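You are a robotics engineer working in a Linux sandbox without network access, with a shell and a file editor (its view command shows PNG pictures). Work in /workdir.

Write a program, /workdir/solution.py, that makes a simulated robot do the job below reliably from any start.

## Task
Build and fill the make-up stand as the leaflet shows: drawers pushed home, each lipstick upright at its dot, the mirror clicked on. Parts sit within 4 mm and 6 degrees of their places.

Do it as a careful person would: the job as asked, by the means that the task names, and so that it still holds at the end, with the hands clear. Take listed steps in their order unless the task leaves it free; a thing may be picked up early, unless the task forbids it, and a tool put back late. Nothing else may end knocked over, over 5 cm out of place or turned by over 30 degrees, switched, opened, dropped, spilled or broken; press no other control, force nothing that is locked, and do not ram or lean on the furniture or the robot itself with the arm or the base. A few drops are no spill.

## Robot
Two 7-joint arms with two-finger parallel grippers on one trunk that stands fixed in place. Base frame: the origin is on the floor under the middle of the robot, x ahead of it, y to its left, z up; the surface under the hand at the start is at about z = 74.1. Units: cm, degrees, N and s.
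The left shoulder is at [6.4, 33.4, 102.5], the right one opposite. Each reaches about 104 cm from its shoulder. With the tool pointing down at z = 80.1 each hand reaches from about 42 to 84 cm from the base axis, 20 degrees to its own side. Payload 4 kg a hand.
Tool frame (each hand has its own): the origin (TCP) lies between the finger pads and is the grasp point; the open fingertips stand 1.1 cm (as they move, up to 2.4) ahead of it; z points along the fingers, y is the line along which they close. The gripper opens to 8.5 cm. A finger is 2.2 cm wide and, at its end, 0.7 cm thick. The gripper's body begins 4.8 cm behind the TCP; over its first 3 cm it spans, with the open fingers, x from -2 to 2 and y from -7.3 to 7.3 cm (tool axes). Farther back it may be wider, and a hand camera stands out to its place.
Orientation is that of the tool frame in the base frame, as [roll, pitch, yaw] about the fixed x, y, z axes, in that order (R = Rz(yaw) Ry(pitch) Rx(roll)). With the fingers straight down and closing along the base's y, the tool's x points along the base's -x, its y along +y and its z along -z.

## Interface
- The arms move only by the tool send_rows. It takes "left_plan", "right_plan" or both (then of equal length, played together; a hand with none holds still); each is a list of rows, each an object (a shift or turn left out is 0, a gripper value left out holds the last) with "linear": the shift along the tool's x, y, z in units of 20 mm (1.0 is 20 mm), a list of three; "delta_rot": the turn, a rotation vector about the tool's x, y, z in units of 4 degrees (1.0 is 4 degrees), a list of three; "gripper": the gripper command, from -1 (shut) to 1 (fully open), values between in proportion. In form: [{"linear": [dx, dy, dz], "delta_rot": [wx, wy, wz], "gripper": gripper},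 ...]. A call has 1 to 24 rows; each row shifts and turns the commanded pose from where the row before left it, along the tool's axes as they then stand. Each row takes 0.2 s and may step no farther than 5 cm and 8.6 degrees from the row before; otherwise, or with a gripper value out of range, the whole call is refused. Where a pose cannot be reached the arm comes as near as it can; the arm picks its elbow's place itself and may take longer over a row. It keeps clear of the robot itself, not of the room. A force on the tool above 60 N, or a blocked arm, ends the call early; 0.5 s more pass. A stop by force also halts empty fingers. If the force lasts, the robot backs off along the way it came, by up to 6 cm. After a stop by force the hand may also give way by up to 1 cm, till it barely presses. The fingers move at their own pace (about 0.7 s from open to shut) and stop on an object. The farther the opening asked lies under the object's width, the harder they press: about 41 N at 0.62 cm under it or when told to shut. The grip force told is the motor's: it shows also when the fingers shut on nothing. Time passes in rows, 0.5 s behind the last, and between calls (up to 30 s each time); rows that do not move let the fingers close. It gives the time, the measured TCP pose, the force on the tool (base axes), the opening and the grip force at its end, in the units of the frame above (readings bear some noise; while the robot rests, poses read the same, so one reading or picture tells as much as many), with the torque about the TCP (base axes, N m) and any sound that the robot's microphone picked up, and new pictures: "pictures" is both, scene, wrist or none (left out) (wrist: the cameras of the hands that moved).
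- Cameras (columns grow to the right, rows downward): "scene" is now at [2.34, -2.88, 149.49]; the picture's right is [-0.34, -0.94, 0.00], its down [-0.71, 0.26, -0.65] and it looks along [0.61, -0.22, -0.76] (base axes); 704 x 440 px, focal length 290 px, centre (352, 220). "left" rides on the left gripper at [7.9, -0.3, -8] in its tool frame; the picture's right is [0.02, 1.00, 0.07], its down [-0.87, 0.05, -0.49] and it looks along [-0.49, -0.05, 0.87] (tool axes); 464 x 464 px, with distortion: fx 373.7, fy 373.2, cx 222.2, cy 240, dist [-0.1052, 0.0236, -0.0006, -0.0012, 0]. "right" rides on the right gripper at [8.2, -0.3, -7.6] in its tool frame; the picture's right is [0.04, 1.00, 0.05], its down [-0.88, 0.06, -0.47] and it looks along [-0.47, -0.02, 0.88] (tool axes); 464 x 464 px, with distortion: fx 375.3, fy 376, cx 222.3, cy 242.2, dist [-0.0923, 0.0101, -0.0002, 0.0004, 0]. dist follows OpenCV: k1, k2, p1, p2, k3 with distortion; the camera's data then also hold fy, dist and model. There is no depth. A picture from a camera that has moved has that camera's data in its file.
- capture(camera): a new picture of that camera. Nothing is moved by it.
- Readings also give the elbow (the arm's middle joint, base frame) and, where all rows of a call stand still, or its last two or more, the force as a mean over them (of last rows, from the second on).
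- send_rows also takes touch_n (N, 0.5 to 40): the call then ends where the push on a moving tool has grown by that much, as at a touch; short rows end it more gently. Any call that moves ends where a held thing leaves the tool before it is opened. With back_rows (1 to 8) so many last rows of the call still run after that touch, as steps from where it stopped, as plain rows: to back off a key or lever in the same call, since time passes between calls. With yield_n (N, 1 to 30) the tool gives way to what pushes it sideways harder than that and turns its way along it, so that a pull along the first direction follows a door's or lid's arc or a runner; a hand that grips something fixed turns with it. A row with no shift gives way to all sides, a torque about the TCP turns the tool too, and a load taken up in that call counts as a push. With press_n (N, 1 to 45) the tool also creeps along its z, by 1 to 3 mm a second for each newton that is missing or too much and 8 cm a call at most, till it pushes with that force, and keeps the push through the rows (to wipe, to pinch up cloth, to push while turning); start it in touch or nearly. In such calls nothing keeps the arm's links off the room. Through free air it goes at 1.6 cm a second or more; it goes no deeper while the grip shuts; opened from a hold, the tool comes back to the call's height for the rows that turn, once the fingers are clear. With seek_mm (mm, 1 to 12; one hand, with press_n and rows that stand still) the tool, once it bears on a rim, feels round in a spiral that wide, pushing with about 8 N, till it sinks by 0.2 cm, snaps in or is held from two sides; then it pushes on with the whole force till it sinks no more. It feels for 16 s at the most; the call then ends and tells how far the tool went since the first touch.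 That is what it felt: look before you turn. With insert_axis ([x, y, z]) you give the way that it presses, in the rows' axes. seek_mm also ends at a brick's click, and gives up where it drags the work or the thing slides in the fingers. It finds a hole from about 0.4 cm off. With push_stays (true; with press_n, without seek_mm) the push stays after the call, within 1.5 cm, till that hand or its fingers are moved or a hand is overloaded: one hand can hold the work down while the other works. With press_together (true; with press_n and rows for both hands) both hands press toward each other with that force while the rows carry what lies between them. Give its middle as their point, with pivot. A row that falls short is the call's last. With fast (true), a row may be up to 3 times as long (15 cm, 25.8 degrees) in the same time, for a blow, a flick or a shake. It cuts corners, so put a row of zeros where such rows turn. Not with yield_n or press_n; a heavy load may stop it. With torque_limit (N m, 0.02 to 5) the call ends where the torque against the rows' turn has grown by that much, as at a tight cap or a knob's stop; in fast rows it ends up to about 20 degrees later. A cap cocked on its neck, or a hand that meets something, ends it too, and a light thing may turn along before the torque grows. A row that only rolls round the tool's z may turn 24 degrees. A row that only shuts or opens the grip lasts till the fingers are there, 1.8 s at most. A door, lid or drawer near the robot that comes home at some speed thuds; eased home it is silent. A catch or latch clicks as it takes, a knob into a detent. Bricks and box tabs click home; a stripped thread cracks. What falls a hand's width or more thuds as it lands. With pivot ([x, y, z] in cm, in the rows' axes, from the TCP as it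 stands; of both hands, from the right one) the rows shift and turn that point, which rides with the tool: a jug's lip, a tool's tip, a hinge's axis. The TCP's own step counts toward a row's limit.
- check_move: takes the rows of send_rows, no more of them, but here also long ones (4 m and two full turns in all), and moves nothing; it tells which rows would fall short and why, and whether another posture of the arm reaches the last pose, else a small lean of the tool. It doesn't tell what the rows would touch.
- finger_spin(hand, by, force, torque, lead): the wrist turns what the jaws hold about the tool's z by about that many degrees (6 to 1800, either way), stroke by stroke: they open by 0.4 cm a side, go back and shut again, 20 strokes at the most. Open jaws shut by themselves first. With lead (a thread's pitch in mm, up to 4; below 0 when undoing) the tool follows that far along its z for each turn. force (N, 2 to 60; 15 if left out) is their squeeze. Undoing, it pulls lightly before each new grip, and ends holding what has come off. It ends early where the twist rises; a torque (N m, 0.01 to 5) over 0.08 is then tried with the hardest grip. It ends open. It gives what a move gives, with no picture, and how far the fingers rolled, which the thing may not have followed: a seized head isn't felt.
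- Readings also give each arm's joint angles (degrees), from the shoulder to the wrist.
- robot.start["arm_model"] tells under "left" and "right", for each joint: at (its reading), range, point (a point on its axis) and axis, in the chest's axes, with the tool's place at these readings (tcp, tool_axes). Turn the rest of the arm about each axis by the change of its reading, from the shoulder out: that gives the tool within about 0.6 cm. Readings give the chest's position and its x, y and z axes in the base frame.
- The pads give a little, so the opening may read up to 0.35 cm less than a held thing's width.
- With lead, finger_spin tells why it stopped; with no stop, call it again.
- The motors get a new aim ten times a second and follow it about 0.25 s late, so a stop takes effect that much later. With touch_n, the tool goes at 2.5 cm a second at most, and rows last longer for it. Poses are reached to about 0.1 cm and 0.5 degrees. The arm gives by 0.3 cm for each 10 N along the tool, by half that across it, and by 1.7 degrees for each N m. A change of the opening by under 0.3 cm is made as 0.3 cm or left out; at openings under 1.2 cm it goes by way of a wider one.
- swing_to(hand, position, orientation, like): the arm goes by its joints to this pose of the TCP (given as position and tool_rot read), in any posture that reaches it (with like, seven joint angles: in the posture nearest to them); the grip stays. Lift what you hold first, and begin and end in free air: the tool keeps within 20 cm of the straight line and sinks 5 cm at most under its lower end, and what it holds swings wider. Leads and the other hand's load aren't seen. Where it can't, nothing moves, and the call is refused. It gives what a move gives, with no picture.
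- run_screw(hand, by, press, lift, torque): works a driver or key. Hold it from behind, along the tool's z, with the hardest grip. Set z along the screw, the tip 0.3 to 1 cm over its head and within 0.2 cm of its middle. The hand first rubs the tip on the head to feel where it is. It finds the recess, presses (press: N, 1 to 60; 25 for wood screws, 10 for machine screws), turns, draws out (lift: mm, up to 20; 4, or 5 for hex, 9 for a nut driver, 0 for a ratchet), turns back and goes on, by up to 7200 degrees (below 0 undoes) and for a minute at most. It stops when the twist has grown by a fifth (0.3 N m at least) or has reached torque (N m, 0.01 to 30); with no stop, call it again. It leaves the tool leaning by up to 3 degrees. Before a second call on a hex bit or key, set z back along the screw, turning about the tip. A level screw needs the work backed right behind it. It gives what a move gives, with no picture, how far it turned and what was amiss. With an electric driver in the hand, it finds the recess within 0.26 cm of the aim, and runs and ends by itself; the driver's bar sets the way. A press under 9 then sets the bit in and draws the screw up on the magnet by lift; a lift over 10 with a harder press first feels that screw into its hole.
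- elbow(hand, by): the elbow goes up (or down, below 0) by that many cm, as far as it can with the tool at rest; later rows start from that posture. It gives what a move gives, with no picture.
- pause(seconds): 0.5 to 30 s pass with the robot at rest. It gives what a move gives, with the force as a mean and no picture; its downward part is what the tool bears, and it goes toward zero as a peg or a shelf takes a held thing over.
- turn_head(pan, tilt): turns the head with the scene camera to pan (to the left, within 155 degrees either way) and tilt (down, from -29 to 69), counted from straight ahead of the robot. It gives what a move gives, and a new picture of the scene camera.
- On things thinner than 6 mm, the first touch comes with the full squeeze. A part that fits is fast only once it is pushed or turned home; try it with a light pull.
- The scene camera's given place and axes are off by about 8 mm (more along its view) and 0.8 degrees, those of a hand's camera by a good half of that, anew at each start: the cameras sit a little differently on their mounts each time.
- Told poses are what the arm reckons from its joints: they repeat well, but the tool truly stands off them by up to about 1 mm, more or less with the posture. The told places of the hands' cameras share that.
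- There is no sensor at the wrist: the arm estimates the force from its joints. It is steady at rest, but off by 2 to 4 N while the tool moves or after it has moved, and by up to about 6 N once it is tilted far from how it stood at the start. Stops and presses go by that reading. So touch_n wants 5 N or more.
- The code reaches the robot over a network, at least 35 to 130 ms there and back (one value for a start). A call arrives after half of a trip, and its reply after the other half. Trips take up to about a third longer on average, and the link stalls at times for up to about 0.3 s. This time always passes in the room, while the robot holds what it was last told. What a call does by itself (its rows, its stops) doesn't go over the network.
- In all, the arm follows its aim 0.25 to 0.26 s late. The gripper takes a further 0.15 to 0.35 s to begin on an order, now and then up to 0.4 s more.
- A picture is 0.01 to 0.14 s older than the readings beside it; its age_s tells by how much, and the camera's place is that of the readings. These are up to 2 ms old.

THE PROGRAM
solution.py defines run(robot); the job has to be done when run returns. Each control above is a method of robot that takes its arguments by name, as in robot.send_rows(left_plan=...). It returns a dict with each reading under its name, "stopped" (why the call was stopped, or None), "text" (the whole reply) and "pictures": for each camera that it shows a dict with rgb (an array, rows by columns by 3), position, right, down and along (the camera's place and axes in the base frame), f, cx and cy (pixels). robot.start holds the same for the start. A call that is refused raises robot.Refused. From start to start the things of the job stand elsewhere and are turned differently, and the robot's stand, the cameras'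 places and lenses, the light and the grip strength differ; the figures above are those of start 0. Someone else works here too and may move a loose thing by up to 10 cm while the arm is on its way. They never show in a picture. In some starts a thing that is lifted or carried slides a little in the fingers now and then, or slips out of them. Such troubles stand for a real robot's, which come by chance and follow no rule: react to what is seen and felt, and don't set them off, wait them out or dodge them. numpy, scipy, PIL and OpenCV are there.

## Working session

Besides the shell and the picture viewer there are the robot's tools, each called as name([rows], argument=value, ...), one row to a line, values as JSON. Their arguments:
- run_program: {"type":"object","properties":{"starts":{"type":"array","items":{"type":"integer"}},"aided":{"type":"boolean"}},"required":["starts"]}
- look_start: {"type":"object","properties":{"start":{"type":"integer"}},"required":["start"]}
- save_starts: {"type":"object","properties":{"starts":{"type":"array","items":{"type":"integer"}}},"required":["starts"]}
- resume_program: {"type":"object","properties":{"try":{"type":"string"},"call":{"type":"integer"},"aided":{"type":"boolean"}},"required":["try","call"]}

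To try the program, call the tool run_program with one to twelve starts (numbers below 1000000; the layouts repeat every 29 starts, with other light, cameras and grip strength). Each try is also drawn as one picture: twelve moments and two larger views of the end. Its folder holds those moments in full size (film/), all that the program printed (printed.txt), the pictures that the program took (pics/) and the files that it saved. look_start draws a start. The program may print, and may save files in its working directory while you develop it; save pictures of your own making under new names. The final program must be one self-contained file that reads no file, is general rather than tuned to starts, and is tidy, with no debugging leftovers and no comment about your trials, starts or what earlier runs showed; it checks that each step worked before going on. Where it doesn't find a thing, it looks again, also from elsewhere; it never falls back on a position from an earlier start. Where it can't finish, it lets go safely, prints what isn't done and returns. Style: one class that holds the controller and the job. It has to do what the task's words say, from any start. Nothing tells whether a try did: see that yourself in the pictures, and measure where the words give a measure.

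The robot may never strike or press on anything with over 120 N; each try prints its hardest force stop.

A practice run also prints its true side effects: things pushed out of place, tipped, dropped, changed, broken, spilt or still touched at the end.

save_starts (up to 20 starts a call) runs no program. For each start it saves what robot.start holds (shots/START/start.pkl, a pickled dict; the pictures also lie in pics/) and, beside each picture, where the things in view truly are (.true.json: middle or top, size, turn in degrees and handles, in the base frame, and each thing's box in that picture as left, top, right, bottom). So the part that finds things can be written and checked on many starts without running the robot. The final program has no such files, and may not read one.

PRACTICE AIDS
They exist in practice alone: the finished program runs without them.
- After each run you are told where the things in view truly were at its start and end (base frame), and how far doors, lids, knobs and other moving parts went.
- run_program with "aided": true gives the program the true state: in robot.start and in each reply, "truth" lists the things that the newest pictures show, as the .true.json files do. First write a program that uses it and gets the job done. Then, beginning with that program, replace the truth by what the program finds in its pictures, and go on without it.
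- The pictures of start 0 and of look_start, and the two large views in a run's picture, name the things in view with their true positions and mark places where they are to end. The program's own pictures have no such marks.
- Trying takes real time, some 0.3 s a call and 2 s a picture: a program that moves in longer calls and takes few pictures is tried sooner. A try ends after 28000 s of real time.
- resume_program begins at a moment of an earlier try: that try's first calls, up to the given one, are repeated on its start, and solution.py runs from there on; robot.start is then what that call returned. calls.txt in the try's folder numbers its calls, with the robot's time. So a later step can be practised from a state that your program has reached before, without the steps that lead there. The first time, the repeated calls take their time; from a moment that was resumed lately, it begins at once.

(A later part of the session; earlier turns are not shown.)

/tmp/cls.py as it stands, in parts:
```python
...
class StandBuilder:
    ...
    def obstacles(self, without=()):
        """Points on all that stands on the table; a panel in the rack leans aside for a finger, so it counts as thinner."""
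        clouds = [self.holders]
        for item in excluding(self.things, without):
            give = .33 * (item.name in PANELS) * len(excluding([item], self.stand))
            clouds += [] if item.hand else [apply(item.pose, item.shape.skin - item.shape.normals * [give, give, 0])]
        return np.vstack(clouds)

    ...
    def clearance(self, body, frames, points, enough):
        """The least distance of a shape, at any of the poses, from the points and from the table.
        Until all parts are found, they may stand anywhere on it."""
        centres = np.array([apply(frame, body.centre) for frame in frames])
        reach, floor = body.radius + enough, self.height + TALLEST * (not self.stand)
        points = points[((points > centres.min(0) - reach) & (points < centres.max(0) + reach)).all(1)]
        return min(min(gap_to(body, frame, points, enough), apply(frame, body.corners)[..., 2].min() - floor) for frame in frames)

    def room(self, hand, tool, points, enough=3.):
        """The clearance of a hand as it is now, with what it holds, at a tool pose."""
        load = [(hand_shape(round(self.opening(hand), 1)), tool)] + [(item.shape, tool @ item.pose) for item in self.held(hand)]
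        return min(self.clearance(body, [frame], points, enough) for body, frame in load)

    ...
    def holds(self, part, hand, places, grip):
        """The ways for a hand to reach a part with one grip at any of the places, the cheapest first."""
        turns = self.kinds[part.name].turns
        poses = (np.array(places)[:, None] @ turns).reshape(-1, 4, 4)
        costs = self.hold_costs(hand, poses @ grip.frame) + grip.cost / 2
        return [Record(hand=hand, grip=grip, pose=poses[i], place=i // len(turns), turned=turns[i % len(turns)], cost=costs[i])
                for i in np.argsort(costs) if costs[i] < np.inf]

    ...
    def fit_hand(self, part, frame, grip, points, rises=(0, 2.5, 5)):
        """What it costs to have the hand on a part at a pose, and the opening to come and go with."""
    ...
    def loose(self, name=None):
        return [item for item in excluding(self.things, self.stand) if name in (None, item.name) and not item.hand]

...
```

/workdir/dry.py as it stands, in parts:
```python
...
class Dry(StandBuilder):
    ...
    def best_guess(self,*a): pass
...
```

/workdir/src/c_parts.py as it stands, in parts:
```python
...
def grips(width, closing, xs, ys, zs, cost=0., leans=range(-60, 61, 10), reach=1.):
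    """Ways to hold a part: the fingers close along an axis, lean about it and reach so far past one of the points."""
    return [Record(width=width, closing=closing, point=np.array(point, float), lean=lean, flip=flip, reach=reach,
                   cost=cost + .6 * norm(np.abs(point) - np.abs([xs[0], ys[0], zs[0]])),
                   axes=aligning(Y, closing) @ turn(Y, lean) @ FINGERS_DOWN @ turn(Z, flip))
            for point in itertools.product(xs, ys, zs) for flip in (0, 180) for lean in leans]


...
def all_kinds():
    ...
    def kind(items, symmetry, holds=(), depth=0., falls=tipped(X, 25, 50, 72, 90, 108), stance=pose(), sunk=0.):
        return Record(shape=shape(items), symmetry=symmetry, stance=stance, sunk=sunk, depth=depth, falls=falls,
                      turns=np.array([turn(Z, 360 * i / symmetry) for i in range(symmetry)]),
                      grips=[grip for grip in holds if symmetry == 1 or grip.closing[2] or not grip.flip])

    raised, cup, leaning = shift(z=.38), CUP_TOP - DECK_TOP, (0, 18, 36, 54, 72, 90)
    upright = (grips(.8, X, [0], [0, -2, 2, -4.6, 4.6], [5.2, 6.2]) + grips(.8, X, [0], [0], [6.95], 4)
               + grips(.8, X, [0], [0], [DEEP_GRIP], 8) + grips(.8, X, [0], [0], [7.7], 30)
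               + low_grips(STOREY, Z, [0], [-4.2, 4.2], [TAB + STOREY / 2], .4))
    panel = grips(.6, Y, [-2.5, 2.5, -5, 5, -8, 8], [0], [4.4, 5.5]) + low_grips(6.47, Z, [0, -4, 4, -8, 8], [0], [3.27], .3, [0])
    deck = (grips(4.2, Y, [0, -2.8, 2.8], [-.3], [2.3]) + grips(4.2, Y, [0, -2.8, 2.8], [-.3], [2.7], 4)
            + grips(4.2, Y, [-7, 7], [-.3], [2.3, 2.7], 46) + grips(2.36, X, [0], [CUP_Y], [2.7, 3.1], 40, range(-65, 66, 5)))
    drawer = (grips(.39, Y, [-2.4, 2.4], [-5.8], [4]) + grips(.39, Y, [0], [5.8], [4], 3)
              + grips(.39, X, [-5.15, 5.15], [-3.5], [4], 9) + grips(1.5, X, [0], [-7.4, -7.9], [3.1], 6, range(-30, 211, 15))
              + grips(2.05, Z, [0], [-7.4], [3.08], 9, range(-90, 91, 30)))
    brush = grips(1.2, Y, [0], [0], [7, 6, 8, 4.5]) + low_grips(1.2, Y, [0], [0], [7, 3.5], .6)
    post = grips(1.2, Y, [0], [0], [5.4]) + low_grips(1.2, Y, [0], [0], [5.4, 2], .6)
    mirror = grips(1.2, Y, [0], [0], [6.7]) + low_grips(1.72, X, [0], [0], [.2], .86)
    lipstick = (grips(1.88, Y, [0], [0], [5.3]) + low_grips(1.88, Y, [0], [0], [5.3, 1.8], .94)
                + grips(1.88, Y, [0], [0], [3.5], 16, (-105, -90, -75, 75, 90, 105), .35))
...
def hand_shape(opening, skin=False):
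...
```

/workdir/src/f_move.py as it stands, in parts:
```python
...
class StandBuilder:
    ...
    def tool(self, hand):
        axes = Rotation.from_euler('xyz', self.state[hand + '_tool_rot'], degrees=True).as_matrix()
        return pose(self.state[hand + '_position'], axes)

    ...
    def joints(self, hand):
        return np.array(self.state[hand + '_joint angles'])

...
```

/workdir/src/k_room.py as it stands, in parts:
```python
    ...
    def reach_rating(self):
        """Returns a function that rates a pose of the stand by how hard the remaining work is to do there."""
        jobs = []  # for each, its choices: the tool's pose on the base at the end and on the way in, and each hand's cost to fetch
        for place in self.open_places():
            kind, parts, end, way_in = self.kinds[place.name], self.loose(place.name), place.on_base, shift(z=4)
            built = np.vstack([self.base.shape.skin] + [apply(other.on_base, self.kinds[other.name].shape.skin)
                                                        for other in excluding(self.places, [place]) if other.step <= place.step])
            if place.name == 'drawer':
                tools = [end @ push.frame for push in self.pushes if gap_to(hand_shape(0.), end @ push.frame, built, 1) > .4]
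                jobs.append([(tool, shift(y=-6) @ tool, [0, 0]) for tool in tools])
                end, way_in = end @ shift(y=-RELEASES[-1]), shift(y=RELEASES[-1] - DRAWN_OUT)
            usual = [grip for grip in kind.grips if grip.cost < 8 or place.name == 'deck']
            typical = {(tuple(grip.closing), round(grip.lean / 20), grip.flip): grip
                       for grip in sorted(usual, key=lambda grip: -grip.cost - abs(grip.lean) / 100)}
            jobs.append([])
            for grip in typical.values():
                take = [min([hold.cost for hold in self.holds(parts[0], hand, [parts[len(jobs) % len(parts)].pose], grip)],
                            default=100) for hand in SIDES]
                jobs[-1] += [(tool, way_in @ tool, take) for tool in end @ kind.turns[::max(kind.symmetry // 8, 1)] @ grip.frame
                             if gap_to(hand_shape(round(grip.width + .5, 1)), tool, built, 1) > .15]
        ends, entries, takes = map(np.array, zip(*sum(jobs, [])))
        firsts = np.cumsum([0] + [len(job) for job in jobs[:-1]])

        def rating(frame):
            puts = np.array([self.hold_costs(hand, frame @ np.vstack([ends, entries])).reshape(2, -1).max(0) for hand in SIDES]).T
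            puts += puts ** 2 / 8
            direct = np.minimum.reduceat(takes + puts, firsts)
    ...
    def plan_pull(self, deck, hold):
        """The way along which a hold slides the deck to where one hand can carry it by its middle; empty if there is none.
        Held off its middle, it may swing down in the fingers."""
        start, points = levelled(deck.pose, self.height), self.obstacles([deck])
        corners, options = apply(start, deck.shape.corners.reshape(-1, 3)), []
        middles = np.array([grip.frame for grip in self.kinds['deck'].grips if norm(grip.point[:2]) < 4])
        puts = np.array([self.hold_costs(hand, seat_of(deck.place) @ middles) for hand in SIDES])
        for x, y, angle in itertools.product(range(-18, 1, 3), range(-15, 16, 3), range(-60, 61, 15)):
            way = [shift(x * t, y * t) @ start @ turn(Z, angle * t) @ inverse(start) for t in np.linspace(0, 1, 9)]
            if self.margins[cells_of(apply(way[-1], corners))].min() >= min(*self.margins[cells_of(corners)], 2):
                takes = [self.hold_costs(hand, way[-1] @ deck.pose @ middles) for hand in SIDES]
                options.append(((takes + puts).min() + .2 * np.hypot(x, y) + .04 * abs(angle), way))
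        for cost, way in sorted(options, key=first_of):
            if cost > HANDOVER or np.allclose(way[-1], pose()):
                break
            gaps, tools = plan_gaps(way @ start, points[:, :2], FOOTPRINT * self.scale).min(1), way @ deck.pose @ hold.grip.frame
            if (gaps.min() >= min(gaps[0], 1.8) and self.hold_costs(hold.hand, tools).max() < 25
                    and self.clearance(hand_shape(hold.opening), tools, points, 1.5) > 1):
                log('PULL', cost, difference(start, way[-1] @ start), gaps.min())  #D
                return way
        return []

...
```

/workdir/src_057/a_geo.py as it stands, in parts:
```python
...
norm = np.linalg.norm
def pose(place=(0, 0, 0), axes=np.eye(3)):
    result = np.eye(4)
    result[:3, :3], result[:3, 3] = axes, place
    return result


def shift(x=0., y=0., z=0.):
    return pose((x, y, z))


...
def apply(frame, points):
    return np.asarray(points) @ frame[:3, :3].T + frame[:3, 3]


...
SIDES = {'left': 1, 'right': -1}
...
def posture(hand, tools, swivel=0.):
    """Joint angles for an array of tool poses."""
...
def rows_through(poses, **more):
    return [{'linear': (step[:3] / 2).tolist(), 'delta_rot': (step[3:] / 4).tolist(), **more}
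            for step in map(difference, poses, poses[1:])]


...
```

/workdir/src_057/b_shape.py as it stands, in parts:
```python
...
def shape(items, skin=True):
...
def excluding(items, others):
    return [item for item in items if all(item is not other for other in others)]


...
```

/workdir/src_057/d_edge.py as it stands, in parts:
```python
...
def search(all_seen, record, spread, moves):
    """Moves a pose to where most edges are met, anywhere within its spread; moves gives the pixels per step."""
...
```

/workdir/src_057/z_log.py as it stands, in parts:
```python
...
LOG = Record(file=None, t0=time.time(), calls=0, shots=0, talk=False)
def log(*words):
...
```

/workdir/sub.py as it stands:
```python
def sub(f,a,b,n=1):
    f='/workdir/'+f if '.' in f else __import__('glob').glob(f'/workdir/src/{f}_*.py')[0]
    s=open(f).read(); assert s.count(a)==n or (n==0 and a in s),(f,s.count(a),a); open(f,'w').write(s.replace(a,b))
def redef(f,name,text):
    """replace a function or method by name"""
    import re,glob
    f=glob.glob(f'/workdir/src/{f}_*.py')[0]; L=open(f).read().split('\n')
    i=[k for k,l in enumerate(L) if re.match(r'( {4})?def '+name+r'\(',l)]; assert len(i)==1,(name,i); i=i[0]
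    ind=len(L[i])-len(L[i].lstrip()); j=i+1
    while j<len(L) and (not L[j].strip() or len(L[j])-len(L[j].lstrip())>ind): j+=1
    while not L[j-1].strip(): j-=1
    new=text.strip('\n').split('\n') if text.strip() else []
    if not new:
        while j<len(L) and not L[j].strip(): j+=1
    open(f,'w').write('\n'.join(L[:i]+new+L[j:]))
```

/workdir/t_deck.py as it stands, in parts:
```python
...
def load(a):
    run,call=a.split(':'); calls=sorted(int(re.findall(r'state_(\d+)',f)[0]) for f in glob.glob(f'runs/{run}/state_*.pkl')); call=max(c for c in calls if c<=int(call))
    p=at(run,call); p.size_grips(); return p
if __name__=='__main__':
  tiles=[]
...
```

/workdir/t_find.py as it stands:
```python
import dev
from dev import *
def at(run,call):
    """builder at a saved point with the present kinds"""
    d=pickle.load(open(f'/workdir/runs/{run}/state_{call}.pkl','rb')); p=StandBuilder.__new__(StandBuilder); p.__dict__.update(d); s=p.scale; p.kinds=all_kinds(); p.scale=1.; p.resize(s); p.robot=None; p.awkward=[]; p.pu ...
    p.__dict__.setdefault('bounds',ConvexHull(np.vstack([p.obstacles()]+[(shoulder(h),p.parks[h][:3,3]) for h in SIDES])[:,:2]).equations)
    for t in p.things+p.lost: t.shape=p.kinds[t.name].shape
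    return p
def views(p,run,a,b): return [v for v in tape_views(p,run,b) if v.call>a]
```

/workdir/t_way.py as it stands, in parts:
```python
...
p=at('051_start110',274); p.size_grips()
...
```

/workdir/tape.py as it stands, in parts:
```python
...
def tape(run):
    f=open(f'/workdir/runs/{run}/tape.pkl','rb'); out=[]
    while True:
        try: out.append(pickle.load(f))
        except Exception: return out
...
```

View /workdir/v/a.jpg

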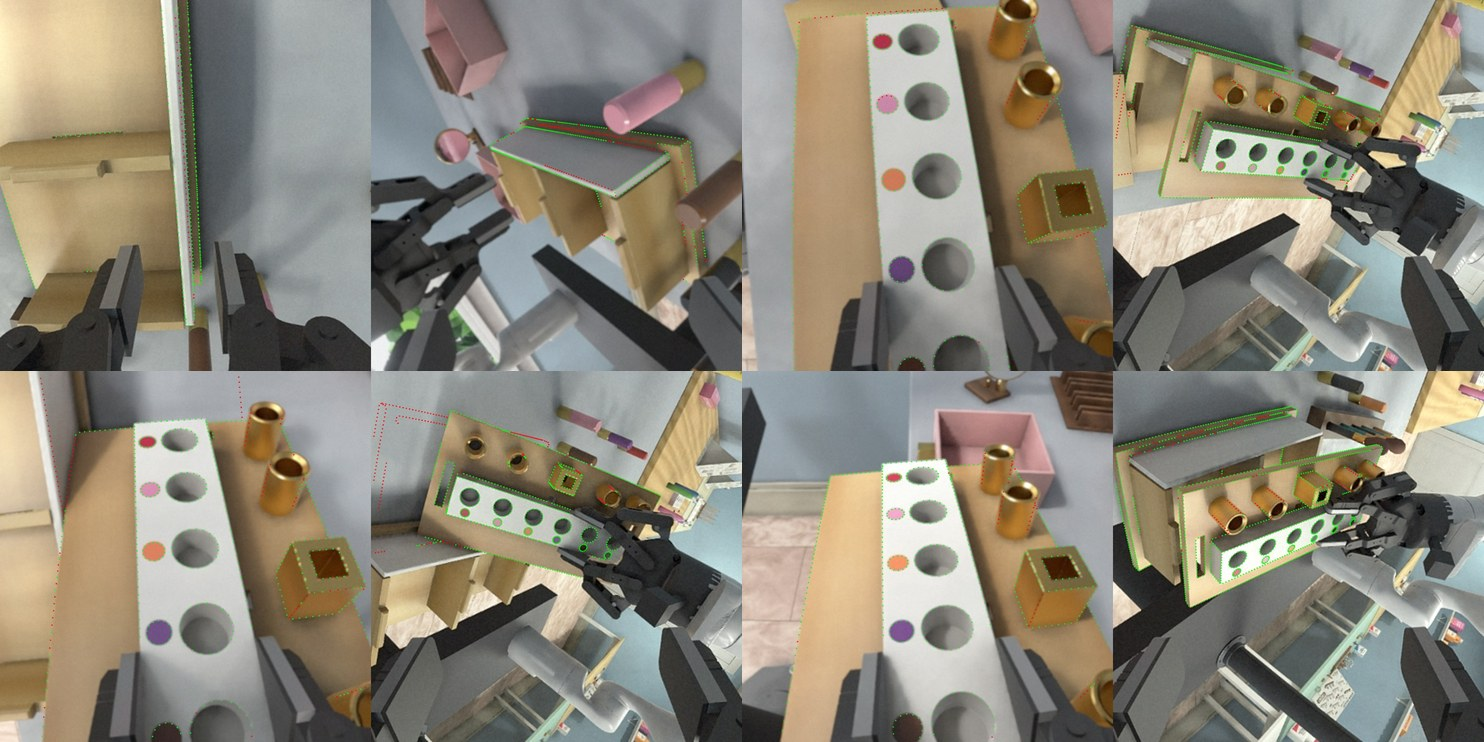

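```bash
cd /workdir && cat t_way.py | head -30; cat > t_path.py <<'EOF'
from t_find import *
def tape(run):
    out=[]
    with open(f'runs/{run}/tape.pkl','rb') as f:
        while True:
            try: out.append(pickle.load(f))
            except EOFError: return out
def path(T,call,hand):
    name,kw,reply=T[call]; k=call-1
    while hand+'_position' not in T[k][2]: k-=1
    s=T[k][2]; t=pose(s[hand+'_position'],Rotation.from_euler('xyz',s[hand+'_tool_rot'],degrees=True).as_matrix()); out=[t]
    for r in kw[hand+'_plan']:
        t=t@pose(2*np.array(r.get('linear',[0,0,0])),Rotation.from_rotvec(4*np.array(r.get('delta_rot',[0,0,0])),degrees=True).as_matrix()); out.append(t)
    return out,reply['time_s']-s['time_s'],reply
if __name__=='__main__':
    run,state,hand=sys.argv[1:4]; p=at(run,int(state)); T=tape(run)
    for call in map(int,sys.argv[4:]):
        P,dt,reply=path(T,call,hand); print('call',call,'dt',round(dt,2),reply['text'][:200].replace('\n',' | '))
        for t in P: print('  ',t[:3,3].round(1),Rotation.from_matrix(t[:3,:3]).as_euler('xyz',degrees=True).round(0),'room',round(p.room(hand,t,p.obstacles(),8),1),posture(hand,[t])[0].round())
        print(reply[hand+'_joint angles'])
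EOF
python t_path.py 058_start130 241 right 235 236; python t_path.py 058_start130 452 right 447
```

```text
from t_find import *
import time
p=at('051_start110',274); p.size_grips()
hand='right'; goal=p.parks[hand]; start=p.aims[hand]
print(p.joints(hand), p.arm_gap(hand,[start]), ease(hand,[start]))
pts=p.obstacles(); hp=p.hand_points('left')
for back, rise, lean, climb in itertools.product((0, 9), (0, 10), (0, 25), (1,.5,0)):
    first, last = (drawn_in(hand, end @ shift(z=-back)) if back else end for end in (start, goal))
    level = min(max(first[2, 3], last[2, 3]) + rise, p.height + 38)
    stops = [shift(z=share * max(level - end[2, 3], 0)) @ end for end, share in ((first, climb), (last, 1))]
    stops = [drawn_in(hand, pose(stop[:3, 3], (turn(Y, -lean) @ stop)[:3, :3])) for stop in stops]
    path = route(hand, p.joints(hand), [start, first, stops[0]], [stops[1], last, goal]) + [goal]
    print(back,rise,lean,climb,'ease',ease(hand,path).min().round(1),'over',p.overreach(path).max().round(1),'gap',round(p.arm_gap(hand,path),1),'room',round(min(p.room(hand,t,pts) for t in path),1),round(min(p.room(hand,t,hp) for t in path),1))
call 235 dt 4.1 time_s: 442.7 | left_position: [43.96, 43.81, 108.17] | left_tool_rot: [-179.9, -0.1, 0.1] | left_wrist_force: [-0.3, -0.4, 0.2] | left_torque: [0.02, -0.06, 0.09] | left_opening: 3.01 | left_gripper_force: 0.0 | l
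   [ 76.8 -17.1  80.5] [180. -10. -12.] room -5.5 [ 15.  65.  -0.  43.   5.  64. -29.]
   [ 76.8 -17.1  82.9] [180. -10. -12.] room -3.0 [ 15.  63.  -0.  42.   5.  67. -28.]
   [ 76.8 -17.1  85.4] [180. -10. -12.] room -0.5 [ 14.  62.  -0.  40.   5.  70. -28.]
   [ 75.4 -15.8  85.7] [-180.   -9.   -5.] room -0.5 [ 15.  60.  -0.  44.   3.  68. -20.]
   [ 73.8 -14.5  86.1] [-179.   -8.    3.] room -0.4 [ 15.  58.  -0.  47.   1.  67. -13.]
   [ 72.1 -13.2  86.5] [-178.   -8.   10.] room -0.2 [16. 56. -0. 51. -2. 65. -5.]
   [ 70.4 -12.   86.8] [-177.   -8.   18.] room 0.1 [17. 53.  0. 55. -4. 64.  3.]
   [ 68.5 -10.9  87.3] [-176.   -8.   26.] room 0.5 [17. 51. -0. 59. -6. 62. 11.]
   [66.6 -9.8 87.7] [-175.   -9.   33.] room 1.0 [18. 49. -0. 64. -8. 60. 20.]
   [66.6 -9.8 87.7] [-175.   -9.   33.] room 1.0 [18. 49. -0. 64. -8. 60. 20.]
[20.7, 48.7, 7.1, 63.9, -14.4, 61.0, 23.5]
call 236 dt 2.2 time_s: 444.9 | left_position: [43.97, 43.81, 108.17] | left_tool_rot: [-179.9, -0.1, 0.1] | left_wrist_force: [-0.3, 0.6, -0.2] | left_torque: [-0.08, -0.02, 0.01] | left_opening: 3.01 | left_gripper_force: 0.1 | 
   [66.5 -9.8 87.7] [-175.   -9.   33.] room 1.1 [18. 49. -0. 64. -8. 60. 20.]
   [64.5 -8.9 88.2] [-175.  -10.   41.] room 1.7 [ 18.  46.   0.  68. -10.  59.  28.]
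   [62.4 -7.9 88.6] [-174.  -12.   48.] room 2.5 [ 19.  44.  -0.  72. -13.  57.  37.]
   [60.2 -7.1 89. ] [-175.  -13.   56.] room 0.6 [ 19.  42.  -0.  77. -15.  55.  45.]
   [57.9 -6.4 89.4] [-175.  -15.   64.] room -0.4 [ 20.  39.  -0.  81. -17.  53.  54.]
   [55.5 -5.9 89.8] [-176.  -17.   71.] room -0.4 [ 20.  37.  -0.  85. -20.  52.  63.]
   [53.1 -5.4 90.2] [-178.  -18.   79.] room -0.4 [ 21.  34.  -0.  90. -22.  50.  72.]
   [50.6 -5.1 90.5] [-180.  -20.   87.] room -0.2 [ 22.  32.  -0.  95. -25.  48.  82.]
   [50.6 -5.1 90.5] [-180.  -20.   87.] room -0.2 [ 22.  32.  -0.  95. -25.  48.  82.]
[11.7, 32.7, -14.5, 94.7, -14.3, 45.1, 73.3]
call 447 dt 2.9 time_s: 781.1 | left_position: [44.04, 43.82, 107.96] | left_tool_rot: [-180.0, 0.1, 0.0] | left_wrist_force: [-0.5, 0.8, 0.1] | left_torque: [-0.12, -0.18, -0.06] | left_opening: 3.2 | left_gripper_force: 0.0 | le
   [ 73.3 -22.9  80. ] [180.   0.  91.] room -9.7 [ 9. 65. -0. 43.  0. 73. 82.]
   [ 73.3 -22.9  83.3] [180.   0.  91.] room -6.5 [ 9. 63. -0. 40.  0. 77. 82.]
   [ 73.3 -22.9  86.5] [180.   0.  91.] room -3.2 [ 9. 62.  0. 37.  0. 81. 82.]
   [ 73.3 -22.9  89.8] [180.   0.  91.] room 0.0 [ 9. 61.  0. 33.  0. 86. 82.]
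   [ 71.2 -19.2  89.9] [180.  -2.  91.] room 0.4 [11. 57. -0. 42. -1. 81. 80.]
   [ 68.7 -15.7  90. ] [179.  -3.  91.] room 0.7 [14. 53.  0. 50. -3. 76. 78.]
   [ 65.7 -12.7  90.1] [179.  -5.  91.] room 1.0 [17. 49. -0. 58. -5. 71. 75.]
   [ 62.3 -10.1  90.1] [179.  -6.  90.] room -0.4 [19. 45. -0. 66. -6. 66. 73.]
   [58.6 -7.9 90.1] [179.  -8.  89.] room -0.8 [22. 41. -0. 74. -8. 62. 71.]
   [54.7 -6.2 89.9] [180.  -9.  88.] room -0.4 [24. 38. -0. 82. -9. 57. 69.]
   [50.6 -5.1 89.7] [180. -10.  87.] room -0.4 [ 27.  34.   0.  89. -11.  52.  67.]
   [50.6 -5.1 89.7] [180. -10.  87.] room -0.4 [ 27.  34.  -0.  89. -11.  52.  67.]
[35.4, 33.9, 13.2, 89.9, -19.7, 53.5, 73.8]
```

```bash
cd /workdir && cat > t_w.py <<'EOF'
import glob,re
rows=[]
for f in sorted(glob.glob('runs/0[3-9]*_start*/log.txt')):
    L=open(f).read().split('\n')
    for i,l in enumerate(L):
        if 'CHOSEN deck' in l:
            g=re.search(r'\[(.*?)\] (-?\d+)',l); W=None; sw=[]
            for j in range(i+1,min(i+70,len(L))):
                if 'CHOSEN' in L[j] or 'MISHAP' in L[j]: break
                if "'touch_n': 40" in L[j] and W is None:
                    F=[float(re.search(r'F \[\S+ \S+ (\S+)\]',L[k]).group(1)) for k in (j-1,j)]; W=F[0]-F[1]
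                if W is not None and 'measure deck' in L[j]:
                    v=re.search(r'measure deck \S+ \[(.*?)\]',L[j]).group(1).split(); sw.append(f'{v[3]}/{v[4]}')
                if 'SWUNG' in L[j]: sw.append('SWUNG')
            if W is not None: rows.append((round(W,1),f.split('/')[1],g.group(1),g.group(2),' '.join(sw[:4])))
for r in sorted(rows)[::-1][:22]: print(*r)
print(len(rows),sorted(r[0] for r in rows)[::8])
EOF
python t_w.py; cat > t_g.py <<'EOF'
from t_deck import *
for a in ('057_start130:196','051_start111:172'):
  p=load(a); deck=p.loose('deck')[0]; print(p.scale)
  for g in p.kinds['deck'].grips:
    if g.closing[1] and g.point[0] in (0,) and not g.flip: print(g.point,g.lean,round(g.cost,1),np.round(p.fit_hand(deck,deck.pose,g,p.obstacles([deck])),1))
EOF
python t_g.py
```

```text
9.4 055_start119 -2.8 -0.3 2.3 0 -0.03/0.01 0.04/0 0.17/0.07 -0.03/-0.07
9.0 045_start54 0 5.2 3.1 -30 -0.01/0 -0.23/-0.03 -0.29/-0.02 0.35/-0.01
8.9 041_start48 2.8 -0.3 2.7 20 -0.01/0 0.03/0.05 -0.03/-0.02 -0.4/0.38
8.1 053_start119 -2.8 -0.3 2.3 0 0.05/-0.02 0.14/-0.01 -0.08/-0.09 SWUNG
7.9 058_start137 2.8 -0.3 2.7 30 0.02/-0.01 0.07/0.09 -0.04/0.02 -0.13/0.12
7.6 040_start80 0 5.2 2.7 0 -0.18/0.09 2.82/-0.03 0.06/-0.1 -0.04/0.04
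7.2 056_start119 -2.8 -0.3 2.3 0 0/0 0.06/-0.05 0.17/-0.04 -0.31/0.07
7.1 053_start117 0 5.2 3.1 30 0.02/0 -0.09/0.16 -0.19/0.04 0.14/-0.01
7.0 058_start130 2.8 -0.3 2.7 10 0.03/-0.11 0.28/0.25
7.0 050_start107 -2.8 -0.3 2.7 -30 0/-0.01 0.09/0.15 0.04/0.01 0/0
6.6 058_start130 2.8 -0.3 2.3 0 0.01/-0.1 0.29/0.21
6.6 057_start123 2.8 -0.3 2.7 30 0/0.01 0.01/0.09 SWUNG -0.13/0.16
6.5 041_start49 -2.8 -0.3 2.7 -30 0.13/-0.07 -0.12/0.12 -0.05/0.13 0.43/0.06
6.4 057_start128 2.8 -0.3 2.7 30 0/0 0.06/-0.01 0.04/-0.01 -0.31/0.07
6.1 057_start126 0 5.2 2.7 -5 -0.08/-0.08 -0.08/-0.08 -0.28/-0.08 -0.36/0.02
6.1 050_start101 0 5.2 3.1 -20 0/-0.02 0.14/0.06 0.14/0.04 0.24/0.09
6.0 041_start45 2.8 -0.3 2.7 10 0.24/-0.09 -0.03/-0.14 0.06/0.17 -0.13/0.26
5.8 040_start36 0 5.2 2.7 -5 0.62/-0.12 15.49/-0.61 15.92/-0.61 20.97/-0.29
5.6 058_start155 2.8 -0.3 2.3 0 0/0 0.02/0.05 0.33/0.08 -0.1/-0.18
5.6 053_start120 -2.8 -0.3 2.3 0 0.03/0 0.06/0.08 SWUNG 0.05/0.06
5.6 053_start116 -2.8 -0.3 2.3 0 0.01/0 0.08/0.08 0.01/0 -0.04/-0.12
5.6 051_start108 0 5.2 3.1 -40 0/0 0.17/0.04 -0.11/-0.07 0/0
64 [1.5, 2.8, 3.7, 4.4, 5.1, 5.5, 6.1, 7.1]
0.9930326275960132
[ 0.  -0.3  2.3] -10 0.0 [inf 6.6]
[ 0.  -0.3  2.3] 0 0.0 [inf 6.6]
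[ 0.  -0.3  2.3] 10 0.0 [inf 6.6]
[ 0.  -0.3  2.7] -50 4.0 [inf 6.6]
[ 0.  -0.3  2.7] -40 4.0 [inf 6.6]
[ 0.  -0.3  2.7] -30 4.0 [inf 6.6]
[ 0.  -0.3  2.7] -20 4.0 [inf 6.6]
[ 0.  -0.3  2.7] -10 4.0 [inf 6.6]
[ 0.  -0.3  2.7] 0 4.0 [inf 6.6]
[ 0.  -0.3  2.7] 10 4.0 [inf 6.6]
[ 0.  -0.3  2.7] 20 4.0 [inf 6.6]
[ 0.  -0.3  2.7] 30 4.0 [inf 6.6]
[ 0.  -0.3  2.7] 40 4.0 [inf 6.6]
0.9242940615266038
[ 0.  -0.3  2.3] 0 0.0 [inf 6.3]
[ 0.  -0.3  2.7] -40 4.0 [inf 6.3]
[ 0.  -0.3  2.7] -30 4.0 [inf 6.3]
[ 0.  -0.3  2.7] -20 4.0 [inf 6.3]
[ 0.  -0.3  2.7] -10 4.0 [inf 6.3]
[ 0.  -0.3  2.7] 0 4.0 [inf 6.3]
[ 0.  -0.3  2.7] 10 4.0 [inf 6.3]
[ 0.  -0.3  2.7] 20 4.0 [inf 6.3]
[ 0.  -0.3  2.7] 30 4.0 [inf 6.3]
[ 0.  -0.3  2.7] 40 4.0 [inf 6.3]
```

```bash
cd /workdir && grep -H "SWUNG deck" runs/0[3-9]*/log.txt | cut -c1-120; grep -n "if around > play" src/i_plan.py; cat > t_g.py <<'EOF'
from t_deck import *
for a in ('057_start130:196','051_start111:172'):
  p=load(a); deck=p.loose('deck')[0]; print(p.scale)
  for g in p.kinds['deck'].grips:
    if g.closing[1] and g.point[0] in (0,) and not g.flip and g.lean>=0:
        tool=deck.pose@g.frame; way_in=[tool@shift(z=-b) for b in (0,1.5,3.5,7)]
        print(g.point,g.lean,round(g.cost,1),[round(p.clearance(hand_shape(round(g.width+2*play,1)),way_in,apply(deck.pose,deck.shape.skin),play),2) for play in (1.2,.7,.5,.35,.27,.17)])
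EOF
python t_g.py | sed 's/np.float64//g'
```

```text
runs/053_start119/log.txt:329 667s SWUNG deck [-0.22 -0.14 -1.04 1.01 6.39 -1.04] 1.00
runs/053_start120/log.txt:333 684s SWUNG deck [-0.15 0.01 -0.43 -0.07 4.58 0.09] 1.00
runs/057_start123/log.txt:275 603s SWUNG deck [0.17 -0.01 -0.29 -0.2 -6.41 0.05] 1.00
runs/057_start130/log.txt:295 818s SWUNG deck [-0.06 1.47 -2.4 28.21 0 -0.34] 0.13
runs/058_start130/log.txt:501 981s SWUNG deck [0.37 0 -0.67 -0.17 -10.11 -0.12] 1.00
53:            if around > play:
0.9930326275960132
[ 0.  -0.3  2.3] 0 0.0 [(-0.26), (0.24), (0.44), (0.35), (0.26), (0.16)]
[ 0.  -0.3  2.3] 10 0.0 [(-0.26), (0.24), (0.43), (0.35), (0.26), (0.16)]
[ 0.  -0.3  2.7] 0 4.0 [(-0.26), (0.24), (0.44), (0.35), (0.26), (0.16)]
[ 0.  -0.3  2.7] 10 4.0 [(-0.26), (0.24), (0.44), (0.35), (0.26), (0.16)]
[ 0.  -0.3  2.7] 20 4.0 [(-0.26), (0.24), (0.44), (0.35), (0.26), (0.16)]
[ 0.  -0.3  2.7] 30 4.0 [(-0.26), (0.24), (0.44), (0.35), (0.26), (0.16)]
[ 0.  -0.3  2.7] 40 4.0 [(-0.26), (0.24), (0.44), (0.35), (0.26), (0.16)]
0.9242940615266038
[ 0.  -0.3  2.3] 0 0.0 [(-0.41), (0.09), (0.29), (0.35), (0.26), (0.16)]
[ 0.  -0.3  2.7] 0 4.0 [(-0.41), (0.09), (0.29), (0.35), (0.26), (0.16)]
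[ 0.  -0.3  2.7] 10 4.0 [(-0.41), (0.09), (0.29), (0.35), (0.26), (0.16)]
[ 0.  -0.3  2.7] 20 4.0 [(-0.41), (0.09), (0.29), (0.35), (0.26), (0.16)]
[ 0.  -0.3  2.7] 30 4.0 [(-0.41), (0.09), (0.29), (0.34), (0.26), (0.16)]
[ 0.  -0.3  2.7] 40 4.0 [(-0.41), (0.09), (0.29), (0.35), (0.26), (0.16)]
```

```bash
cd /workdir && cat > e14.py <<'EOF'
from sub import *
sub('i','if around > play:','if around > play and own > play / 2:')
sub('c','''    deck = (grips(4.2, Y, [0, -2.8, 2.8], [-.3], [2.3]) + grips(4.2, Y, [0, -2.8, 2.8], [-.3], [2.7], 4)
''','''    deck = (grips(4.2, Y, [0], [-.3], [2.3]) + grips(4.2, Y, [0], [-.3], [2.7], 4) + grips(4.2, Y, [-2.8, 2.8], [-.3], [2.3, 2.7], 28)
''')
sub('k','if norm(grip.point[:2]) < 4])','if norm(grip.point[:2]) < 1])')
sub('k','''        jobs = []  # for each''','''        def fetching(part, ways):
            return [min((hold.cost for way in ways for hold in self.holds(part, hand, [part.pose], way)), default=100) for hand in SIDES]

        jobs = []  # for each''')
sub('k','''            usual = [grip for grip in kind.grips if grip.cost < 8 or place.name == 'deck']
''','''            usual = [grip for grip in kind.grips if grip.cost < 8]
            pulling = fetching(parts[0], excluding(kind.grips, usual) if place.name == 'deck' else ())
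''')
sub('k','''                take = [min([hold.cost for hold in self.holds(parts[0], hand, [parts[len(jobs) % len(parts)].pose], grip)],
                            default=100) for hand in SIDES]
''','''                take = np.minimum(fetching(parts[len(jobs) % len(parts)], [grip]), pulling)
''')
EOF
python e14.py && python build.py && cat dry.py
```

```text
2556 lines
import sys,os; os.environ['OMP_NUM_THREADS']=os.environ['OPENBLAS_NUM_THREADS']='1'
import dev
from dev import *
class Dry(StandBuilder):
    def picture(self,hand):
        return Record(told=self.tool(hand)@self.mounts[hand].told,name=hand)
    def lower(self,*a): r=super().lower(*a); self.state["stopped"]="touch"; return r
    def approach(self,part,hold): b=part.pose; super().approach(part,hold); part.pose=b; return True
    def measure(self,views,items,spreads,*a,**k):
        for t in items:
            if not t.hand and getattr(t,'place',None) and t.name!='drawer':
                S=min(seat_of(t.place)@self.kinds[t.name].turns,key=lambda f:apart(f,t.pose)[1])
                if apart(S,t.pose)[0]<.5: t.pose=S
        if len(views)<2 and len(items)>1: self.blind.append(items[0].name)
        return [1.]*len(items)
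    def grasp(self,part,hold): self.w=hold.grip.width; super().grasp(part,hold); self.w=0; self.grasps+=1
    def best_guess(self,*a): pass
    def read_dots(self): self.dots_read=True
    def inspect_stand(self,*a): pass
class Fake:
    class Refused(Exception): pass
    def __init__(self,p): self.p=p; self.rows=0
    def check_move(self,**kw): return dict(text='')
    def elbow(self,**kw): return self.p.state
    def send_rows(self,**kw):
        p=self.p; s=dict(p.state,stopped=None,text='',heard='snap'); LOG.calls+=1
        for h in SIDES:
            if h+'_plan' in kw:
                T=p.tool(h)
                for r in kw[h+'_plan']:
                    st=np.r_[np.array(r['linear'])*2,np.array(r['delta_rot'])*4]; assert norm(st[:3])<5 and norm(st[3:])<8.6,st
                    T=nudged(T,st); self.rows+=1
                    if 'gripper' in r: s[h+'_opening']=max((r['gripper']+1)/2*8.5,p.w if r['gripper']==-1 else 0)
                s[h+'_position']=T[:3,3]; s[h+'_tool_rot']=Rotation.from_matrix(T[:3,:3]).as_euler('xyz',degrees=True); s[h+'_joint angles']=posture(h,[T])[0]
        return s
def one(i):
    LOG.file=open(f'/workdir/w/dry{i}.txt','w'); LOG.calls=0; LOG.t0=t0=time.time(); dev.log_point=lambda s,*w: log('POINT',*w); dev.log_play=lambda *a:0; dev.sightings=lambda *a:0; dev.support=lambda *a:(1,99); dev.fit=lambda *a:Record(support=1,amount=99)
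    p=ready(f'/workdir/w/{i}.pkl'); p.__class__=Dry; p.robot=Fake(p); p.w=0; p.grasps=0; p.blind=[]; p.state=dict(p.state)
    for h,side in SIDES.items():
        p.parks[h]=shift(44,side*max(44,side*p.base.pose[1,3]+42),108)@FINGERS_DOWN; T=p.aims[h]=p.parks[h].copy()
        p.state.update({h+'_position':T[:3,3],h+'_tool_rot':Rotation.from_matrix(T[:3,:3]).as_euler('xyz',degrees=True),h+'_joint angles':posture(h,[T])[0]})
    c=GRID_ORIGIN+2*CELL*np.argwhere((distance_map(np.vstack([apply(t.pose,t.shape.skin[norm(t.shape.skin,axis=1)<3.5]) for t in p.things if t.name in PANELS]))<1.4)[::2,::2]); p.holders=np.vstack([p.holders]+[np.c_[c,np.full(len(c),p.height+z)] for z in (.9,2.6)])
    p.bounds=ConvexHull(np.vstack([p.obstacles()]+[(shoulder(h),p.parks[h][:3,3]) for h in SIDES])[:,:2]).equations
    err=''
    try: p.work()
    except Exception as e: err=repr(e)+' in '+'>'.join(f.name for f in traceback.extract_tb(e.__traceback__)[2:]); log(traceback.format_exc()); pickle.dump({k:v for k,v in p.__dict__.items() if k!='robot'},open(f'/workdir/w/fail{i}.pkl','wb'))
    L=open(LOG.file.name).read().split('\n'); C=[l.split() for l in L if 'CHOSEN' in l]
    hard=[f"{w[3]}{float(w[-1]):.0f}{'' if w[-3]=='None' else 'H'}" for w in C if float(w[-1])>24]
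    faults=[round(float(l.split()[5]),1) for l in L if 'travel fault' in l and float(l.split()[5])>4]
    return f"{i}: {len(p.stand)-1}/19 grasps {p.grasps} drags {sum('DRAG' in l for l in L)} rows {p.robot.rows} {time.time()-t0:.0f}s {' '.join(hard)} faults {faults} {'blind '+str(p.blind) if p.blind else ''} {err}"
if __name__=='__main__':
    import multiprocessing as mp
    ids=sys.argv[1:] or sorted((os.path.basename(f)[:-4] for f in glob.glob('/workdir/w/[0-9]*.pkl')),key=int)
    with mp.Pool(2) as P:
        for r in P.imap(one,ids): print(r,flush=True)
```

```bash
cd /workdir && python - <<'EOF'
from sub import *
s=open('dry.py').read()
if 'UPTO' not in s:
    sub('dry.py','''    def best_guess(self,*a): pass
''','''    def best_guess(self,*a): pass
    def advance(self):
        if len(self.stand)>int(os.environ.get('UPTO',99)): raise EOFError
        return super().advance()
''')
    sub('dry.py','''    except Exception as e: err''','''    except EOFError: err=' | '.join(' '.join(l.split()[2:]).replace('CHOSEN deck ','')[:48]+(' H' if 'meet [' in l else '') for l in open(LOG.file.name) if 'CHOSEN deck' in l or 'PULL' in l)
    except Exception as e: err''')
EOF
grep -c "own > play / 2" src/i_plan.py; UPTO=5 timeout 570 python dry.py 2>&1 | cut -c1-260
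```

```text
1
0: 5/19 grasps 7 drags 1 rows 877 22s  faults []  right [0 -0.3 2.3] 0 6.10 4.70 right [0 -0.3 2.3
1: 5/19 grasps 9 drags 1 rows 1076 23s deck35 faults []  right [0 -0.3 2.7] -30 20.76 4.80 right [0 -0.3  | PULL 4.51 [-4.95 -4.53 0 0 0 0] 2.56 | right [0 -0.3 2.7] -20 7.22 4.80 right [0 -0.3 2
2: 5/19 grasps 6 drags 1 rows 681 31s  faults []  right [0 -0.3 2.7] 30 8.91 4.80 right [0 -0.3 2.
3: 5/19 grasps 8 drags 1 rows 889 22s  faults []  right [0 -0.3 2.3] 0 9.79 4.70 right [0 -0.3 2.3
4: 5/19 grasps 8 drags 1 rows 1024 23s  faults [6.0]  right [0 -0.3 2.3] 0 8.44 4.80 right [0 -0.3 2.3
5: 4/19 grasps 6 drags 0 rows 736 25s deck97H faults [5.3, 30.0]  RuntimeError('there is no free way for the left arm') in advance>advance>carry_out>insert>poise>travel>cross>plan_travel
6: 5/19 grasps 7 drags 1 rows 834 19s deck33 faults []  right [0 -0.3 2.7] 40 13.25 4.90 right [0 -0.3 2 | PULL 5.14 [5.21 9.48 0 0 0 0] 2.14 | right [0 -0.3 2.3] 10 9.82 4.90 right [0 -0.3 2.
7: 5/19 grasps 10 drags 1 rows 1065 25s deck27 faults []  left [0 -0.3 2.7] 30 16.71 4.80 left [0 -0.3 2.7 | PULL 7.67 [2.58 -1.54 0 0 0 15] 2.61 | left [0 -0.3 2.7] 30 8.24 4.80 left [0 -0.3 2.7]
8: 5/19 grasps 7 drags 1 rows 849 26s deck44 faults []  right [0 5.2 3.1] -5 22.31 4.60 right [0 5.2 3.1 | PULL 3.61 [-5.88 7.44 0 0 0 0] 3.85 | right [0 -0.3 2.3] 0 5.60 4.70 right [0 -0.3 2.3
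9: 5/19 grasps 8 drags 1 rows 1184 24s deck64H faults []  right [-7 -0.3 2.7] -30 31.81 5.50 left [0 -0.3  H
10: 5/19 grasps 7 drags 0 rows 897 21s back28H deck26 faults []  right [0 -0.3 2.7] 20 18.24 4.70 right [0 -0.3 2 | PULL 3.21 [0.66 5.96 0 0 0 0] 2.81 | right [0 -0.3 2.3] 0 6.64 4.70 right [0 -0.3 2.3
11: 5/19 grasps 9 drags 1 rows 1043 28s  faults []  right [0 -0.3 2.7] -40 12.04 4.70 right [0 -0.3  | PULL 4.72 [0 0 0 0 0 -15] 3.15 | right [0 -0.3 2.7] -30 8.15 4.70 right [0 -0.3 2
12: 5/19 grasps 8 drags 2 rows 953 21s  faults []  right [0 -0.3 2.7] 30 10.51 4.80 right [0 -0.3 2
13: 5/19 grasps 7 drags 1 rows 868 20s  faults []  right [0 -0.3 2.3] 0 5.85 4.90 right [0 -0.3 2.3
14: 5/19 grasps 7 drags 1 rows 911 24s deck44 faults []  right [0 5.2 3.1] -20 21.72 4.70 right [0 5.2 3. | PULL 5.84 [-2.63 12.45 0 0 0 30] 2.13 | right [0 -0.3 2.3] 10 6.52 4.90 right [0 -0.3 2.
15: 5/19 grasps 7 drags 1 rows 901 24s  faults []  right [0 -0.3 2.7] -20 8.12 4.60 right [0 -0.3 2
16: 5/19 grasps 6 drags 1 rows 657 18s  faults []  right [0 -0.3 2.7] 20 8.96 4.70 right [0 -0.3 2.
17: 5/19 grasps 6 drags 1 rows 713 18s  faults []  right [0 -0.3 2.3] 0 4.67 4.60 right [0 -0.3 2.3
18: 5/19 grasps 7 drags 1 rows 787 22s deck25 faults []  right [0 -0.3 2.7] 30 15.27 4.80 right [0 -0.3 2 | PULL 8.19 [0 0 0 0 0 -15] 2.36 | right [0 -0.3 2.7] 30 8.88 4.80 right [0 -0.3 2.
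19: 5/19 grasps 10 drags 2 rows 1141 24s deck33 faults []  right [0 -0.3 2.7] 40 11.53 4.70 right [0 -0.3 2 | PULL 6.78 [2.8 -1.07 0 0 0 0] 3.26 | right [0 -0.3 2.7] 20 10.02 4.70 right [0 -0.3 2
20: 5/19 grasps 6 drags 0 rows 731 22s deck63H faults []  right [0 -0.3 2.7] -30 8.73 4.60 left [7 -0.3 2. H | PULL 7.53 [-6.62 -1.07 0 0 0 -30] 3.26 | right [0 -0.3 2.7] -10 10.94 4.60 right [0 -0.3 
21: 5/19 grasps 7 drags 1 rows 914 26s deck92H faults []  right [0 5.2 3.1] -40 24.73 4.70 left [-7 -0.3 2 H | PULL 12.38 [8.02 14.02 0 0 0 -45] 2.11 | right [0 -0.3 2.7] -30 10.83 4.80 right [0 -0.3 
22: 5/19 grasps 7 drags 1 rows 913 23s  faults []  right [0 -0.3 2.3] 0 4.55 4.90 right [0 -0.3 2.3
23: 5/19 grasps 8 drags 1 rows 960 28s deck48 faults []  right [0 5.2 3.1] 25 22.65 4.60 right [0 5.2 3.1 | PULL 7.79 [-13.19 -7.15 0 0 0 30] 1.96 | right [0 -0.3 2.3] 0 6.12 4.60 right [0 -0.3 2.3
24: 5/19 grasps 6 drags 0 rows 771 23s deck44 faults []  right [0 5.2 3.1] -10 21.94 4.60 right [0 5.2 3. | PULL 6.67 [0.05 6 0 0 0 30] 2.12 | right [0 -0.3 2.7] 10 10.16 4.60 right [0 -0.3 2
25: 5/19 grasps 6 drags 1 rows 856 26s deck51 faults []  right [0 5.2 3.1] -35 25.09 4.70 right [0 5.2 3.
26: 5/19 grasps 7 drags 1 rows 722 28s deck25 faults []  left [0 -0.3 2.7] 40 15.13 4.60 left [0 -0.3 2.7 | PULL 9.22 [2.96 0.48 0 0 0 0] 1.82 | left [0 -0.3 2.7] 40 9.51 4.60 left [0 -0.3 2.7]
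27: 5/19 grasps 7 drags 1 rows 806 25s deck59 faults []  right [0 5.2 3.1] 30 26.01 4.60 right [0 5.2 3.1 | PULL 11.94 [-11.56 -5.32 0 0 0 30] 1.85 | right [0 -0.3 2.7] -20 11.15 4.70 right [0 -0.3 
28: 5/19 grasps 6 drags 0 rows 760 26s deck50 faults []  right [2.8 -0.3 2.7] 30 28.38 5.40 right [2.8 -0 | PULL 6.74 [13.4 -0.73 0 0 0 0] 2.71 | right [0 -0.3 2.7] 20 7.40 4.70 right [0 -0.3 2.
```

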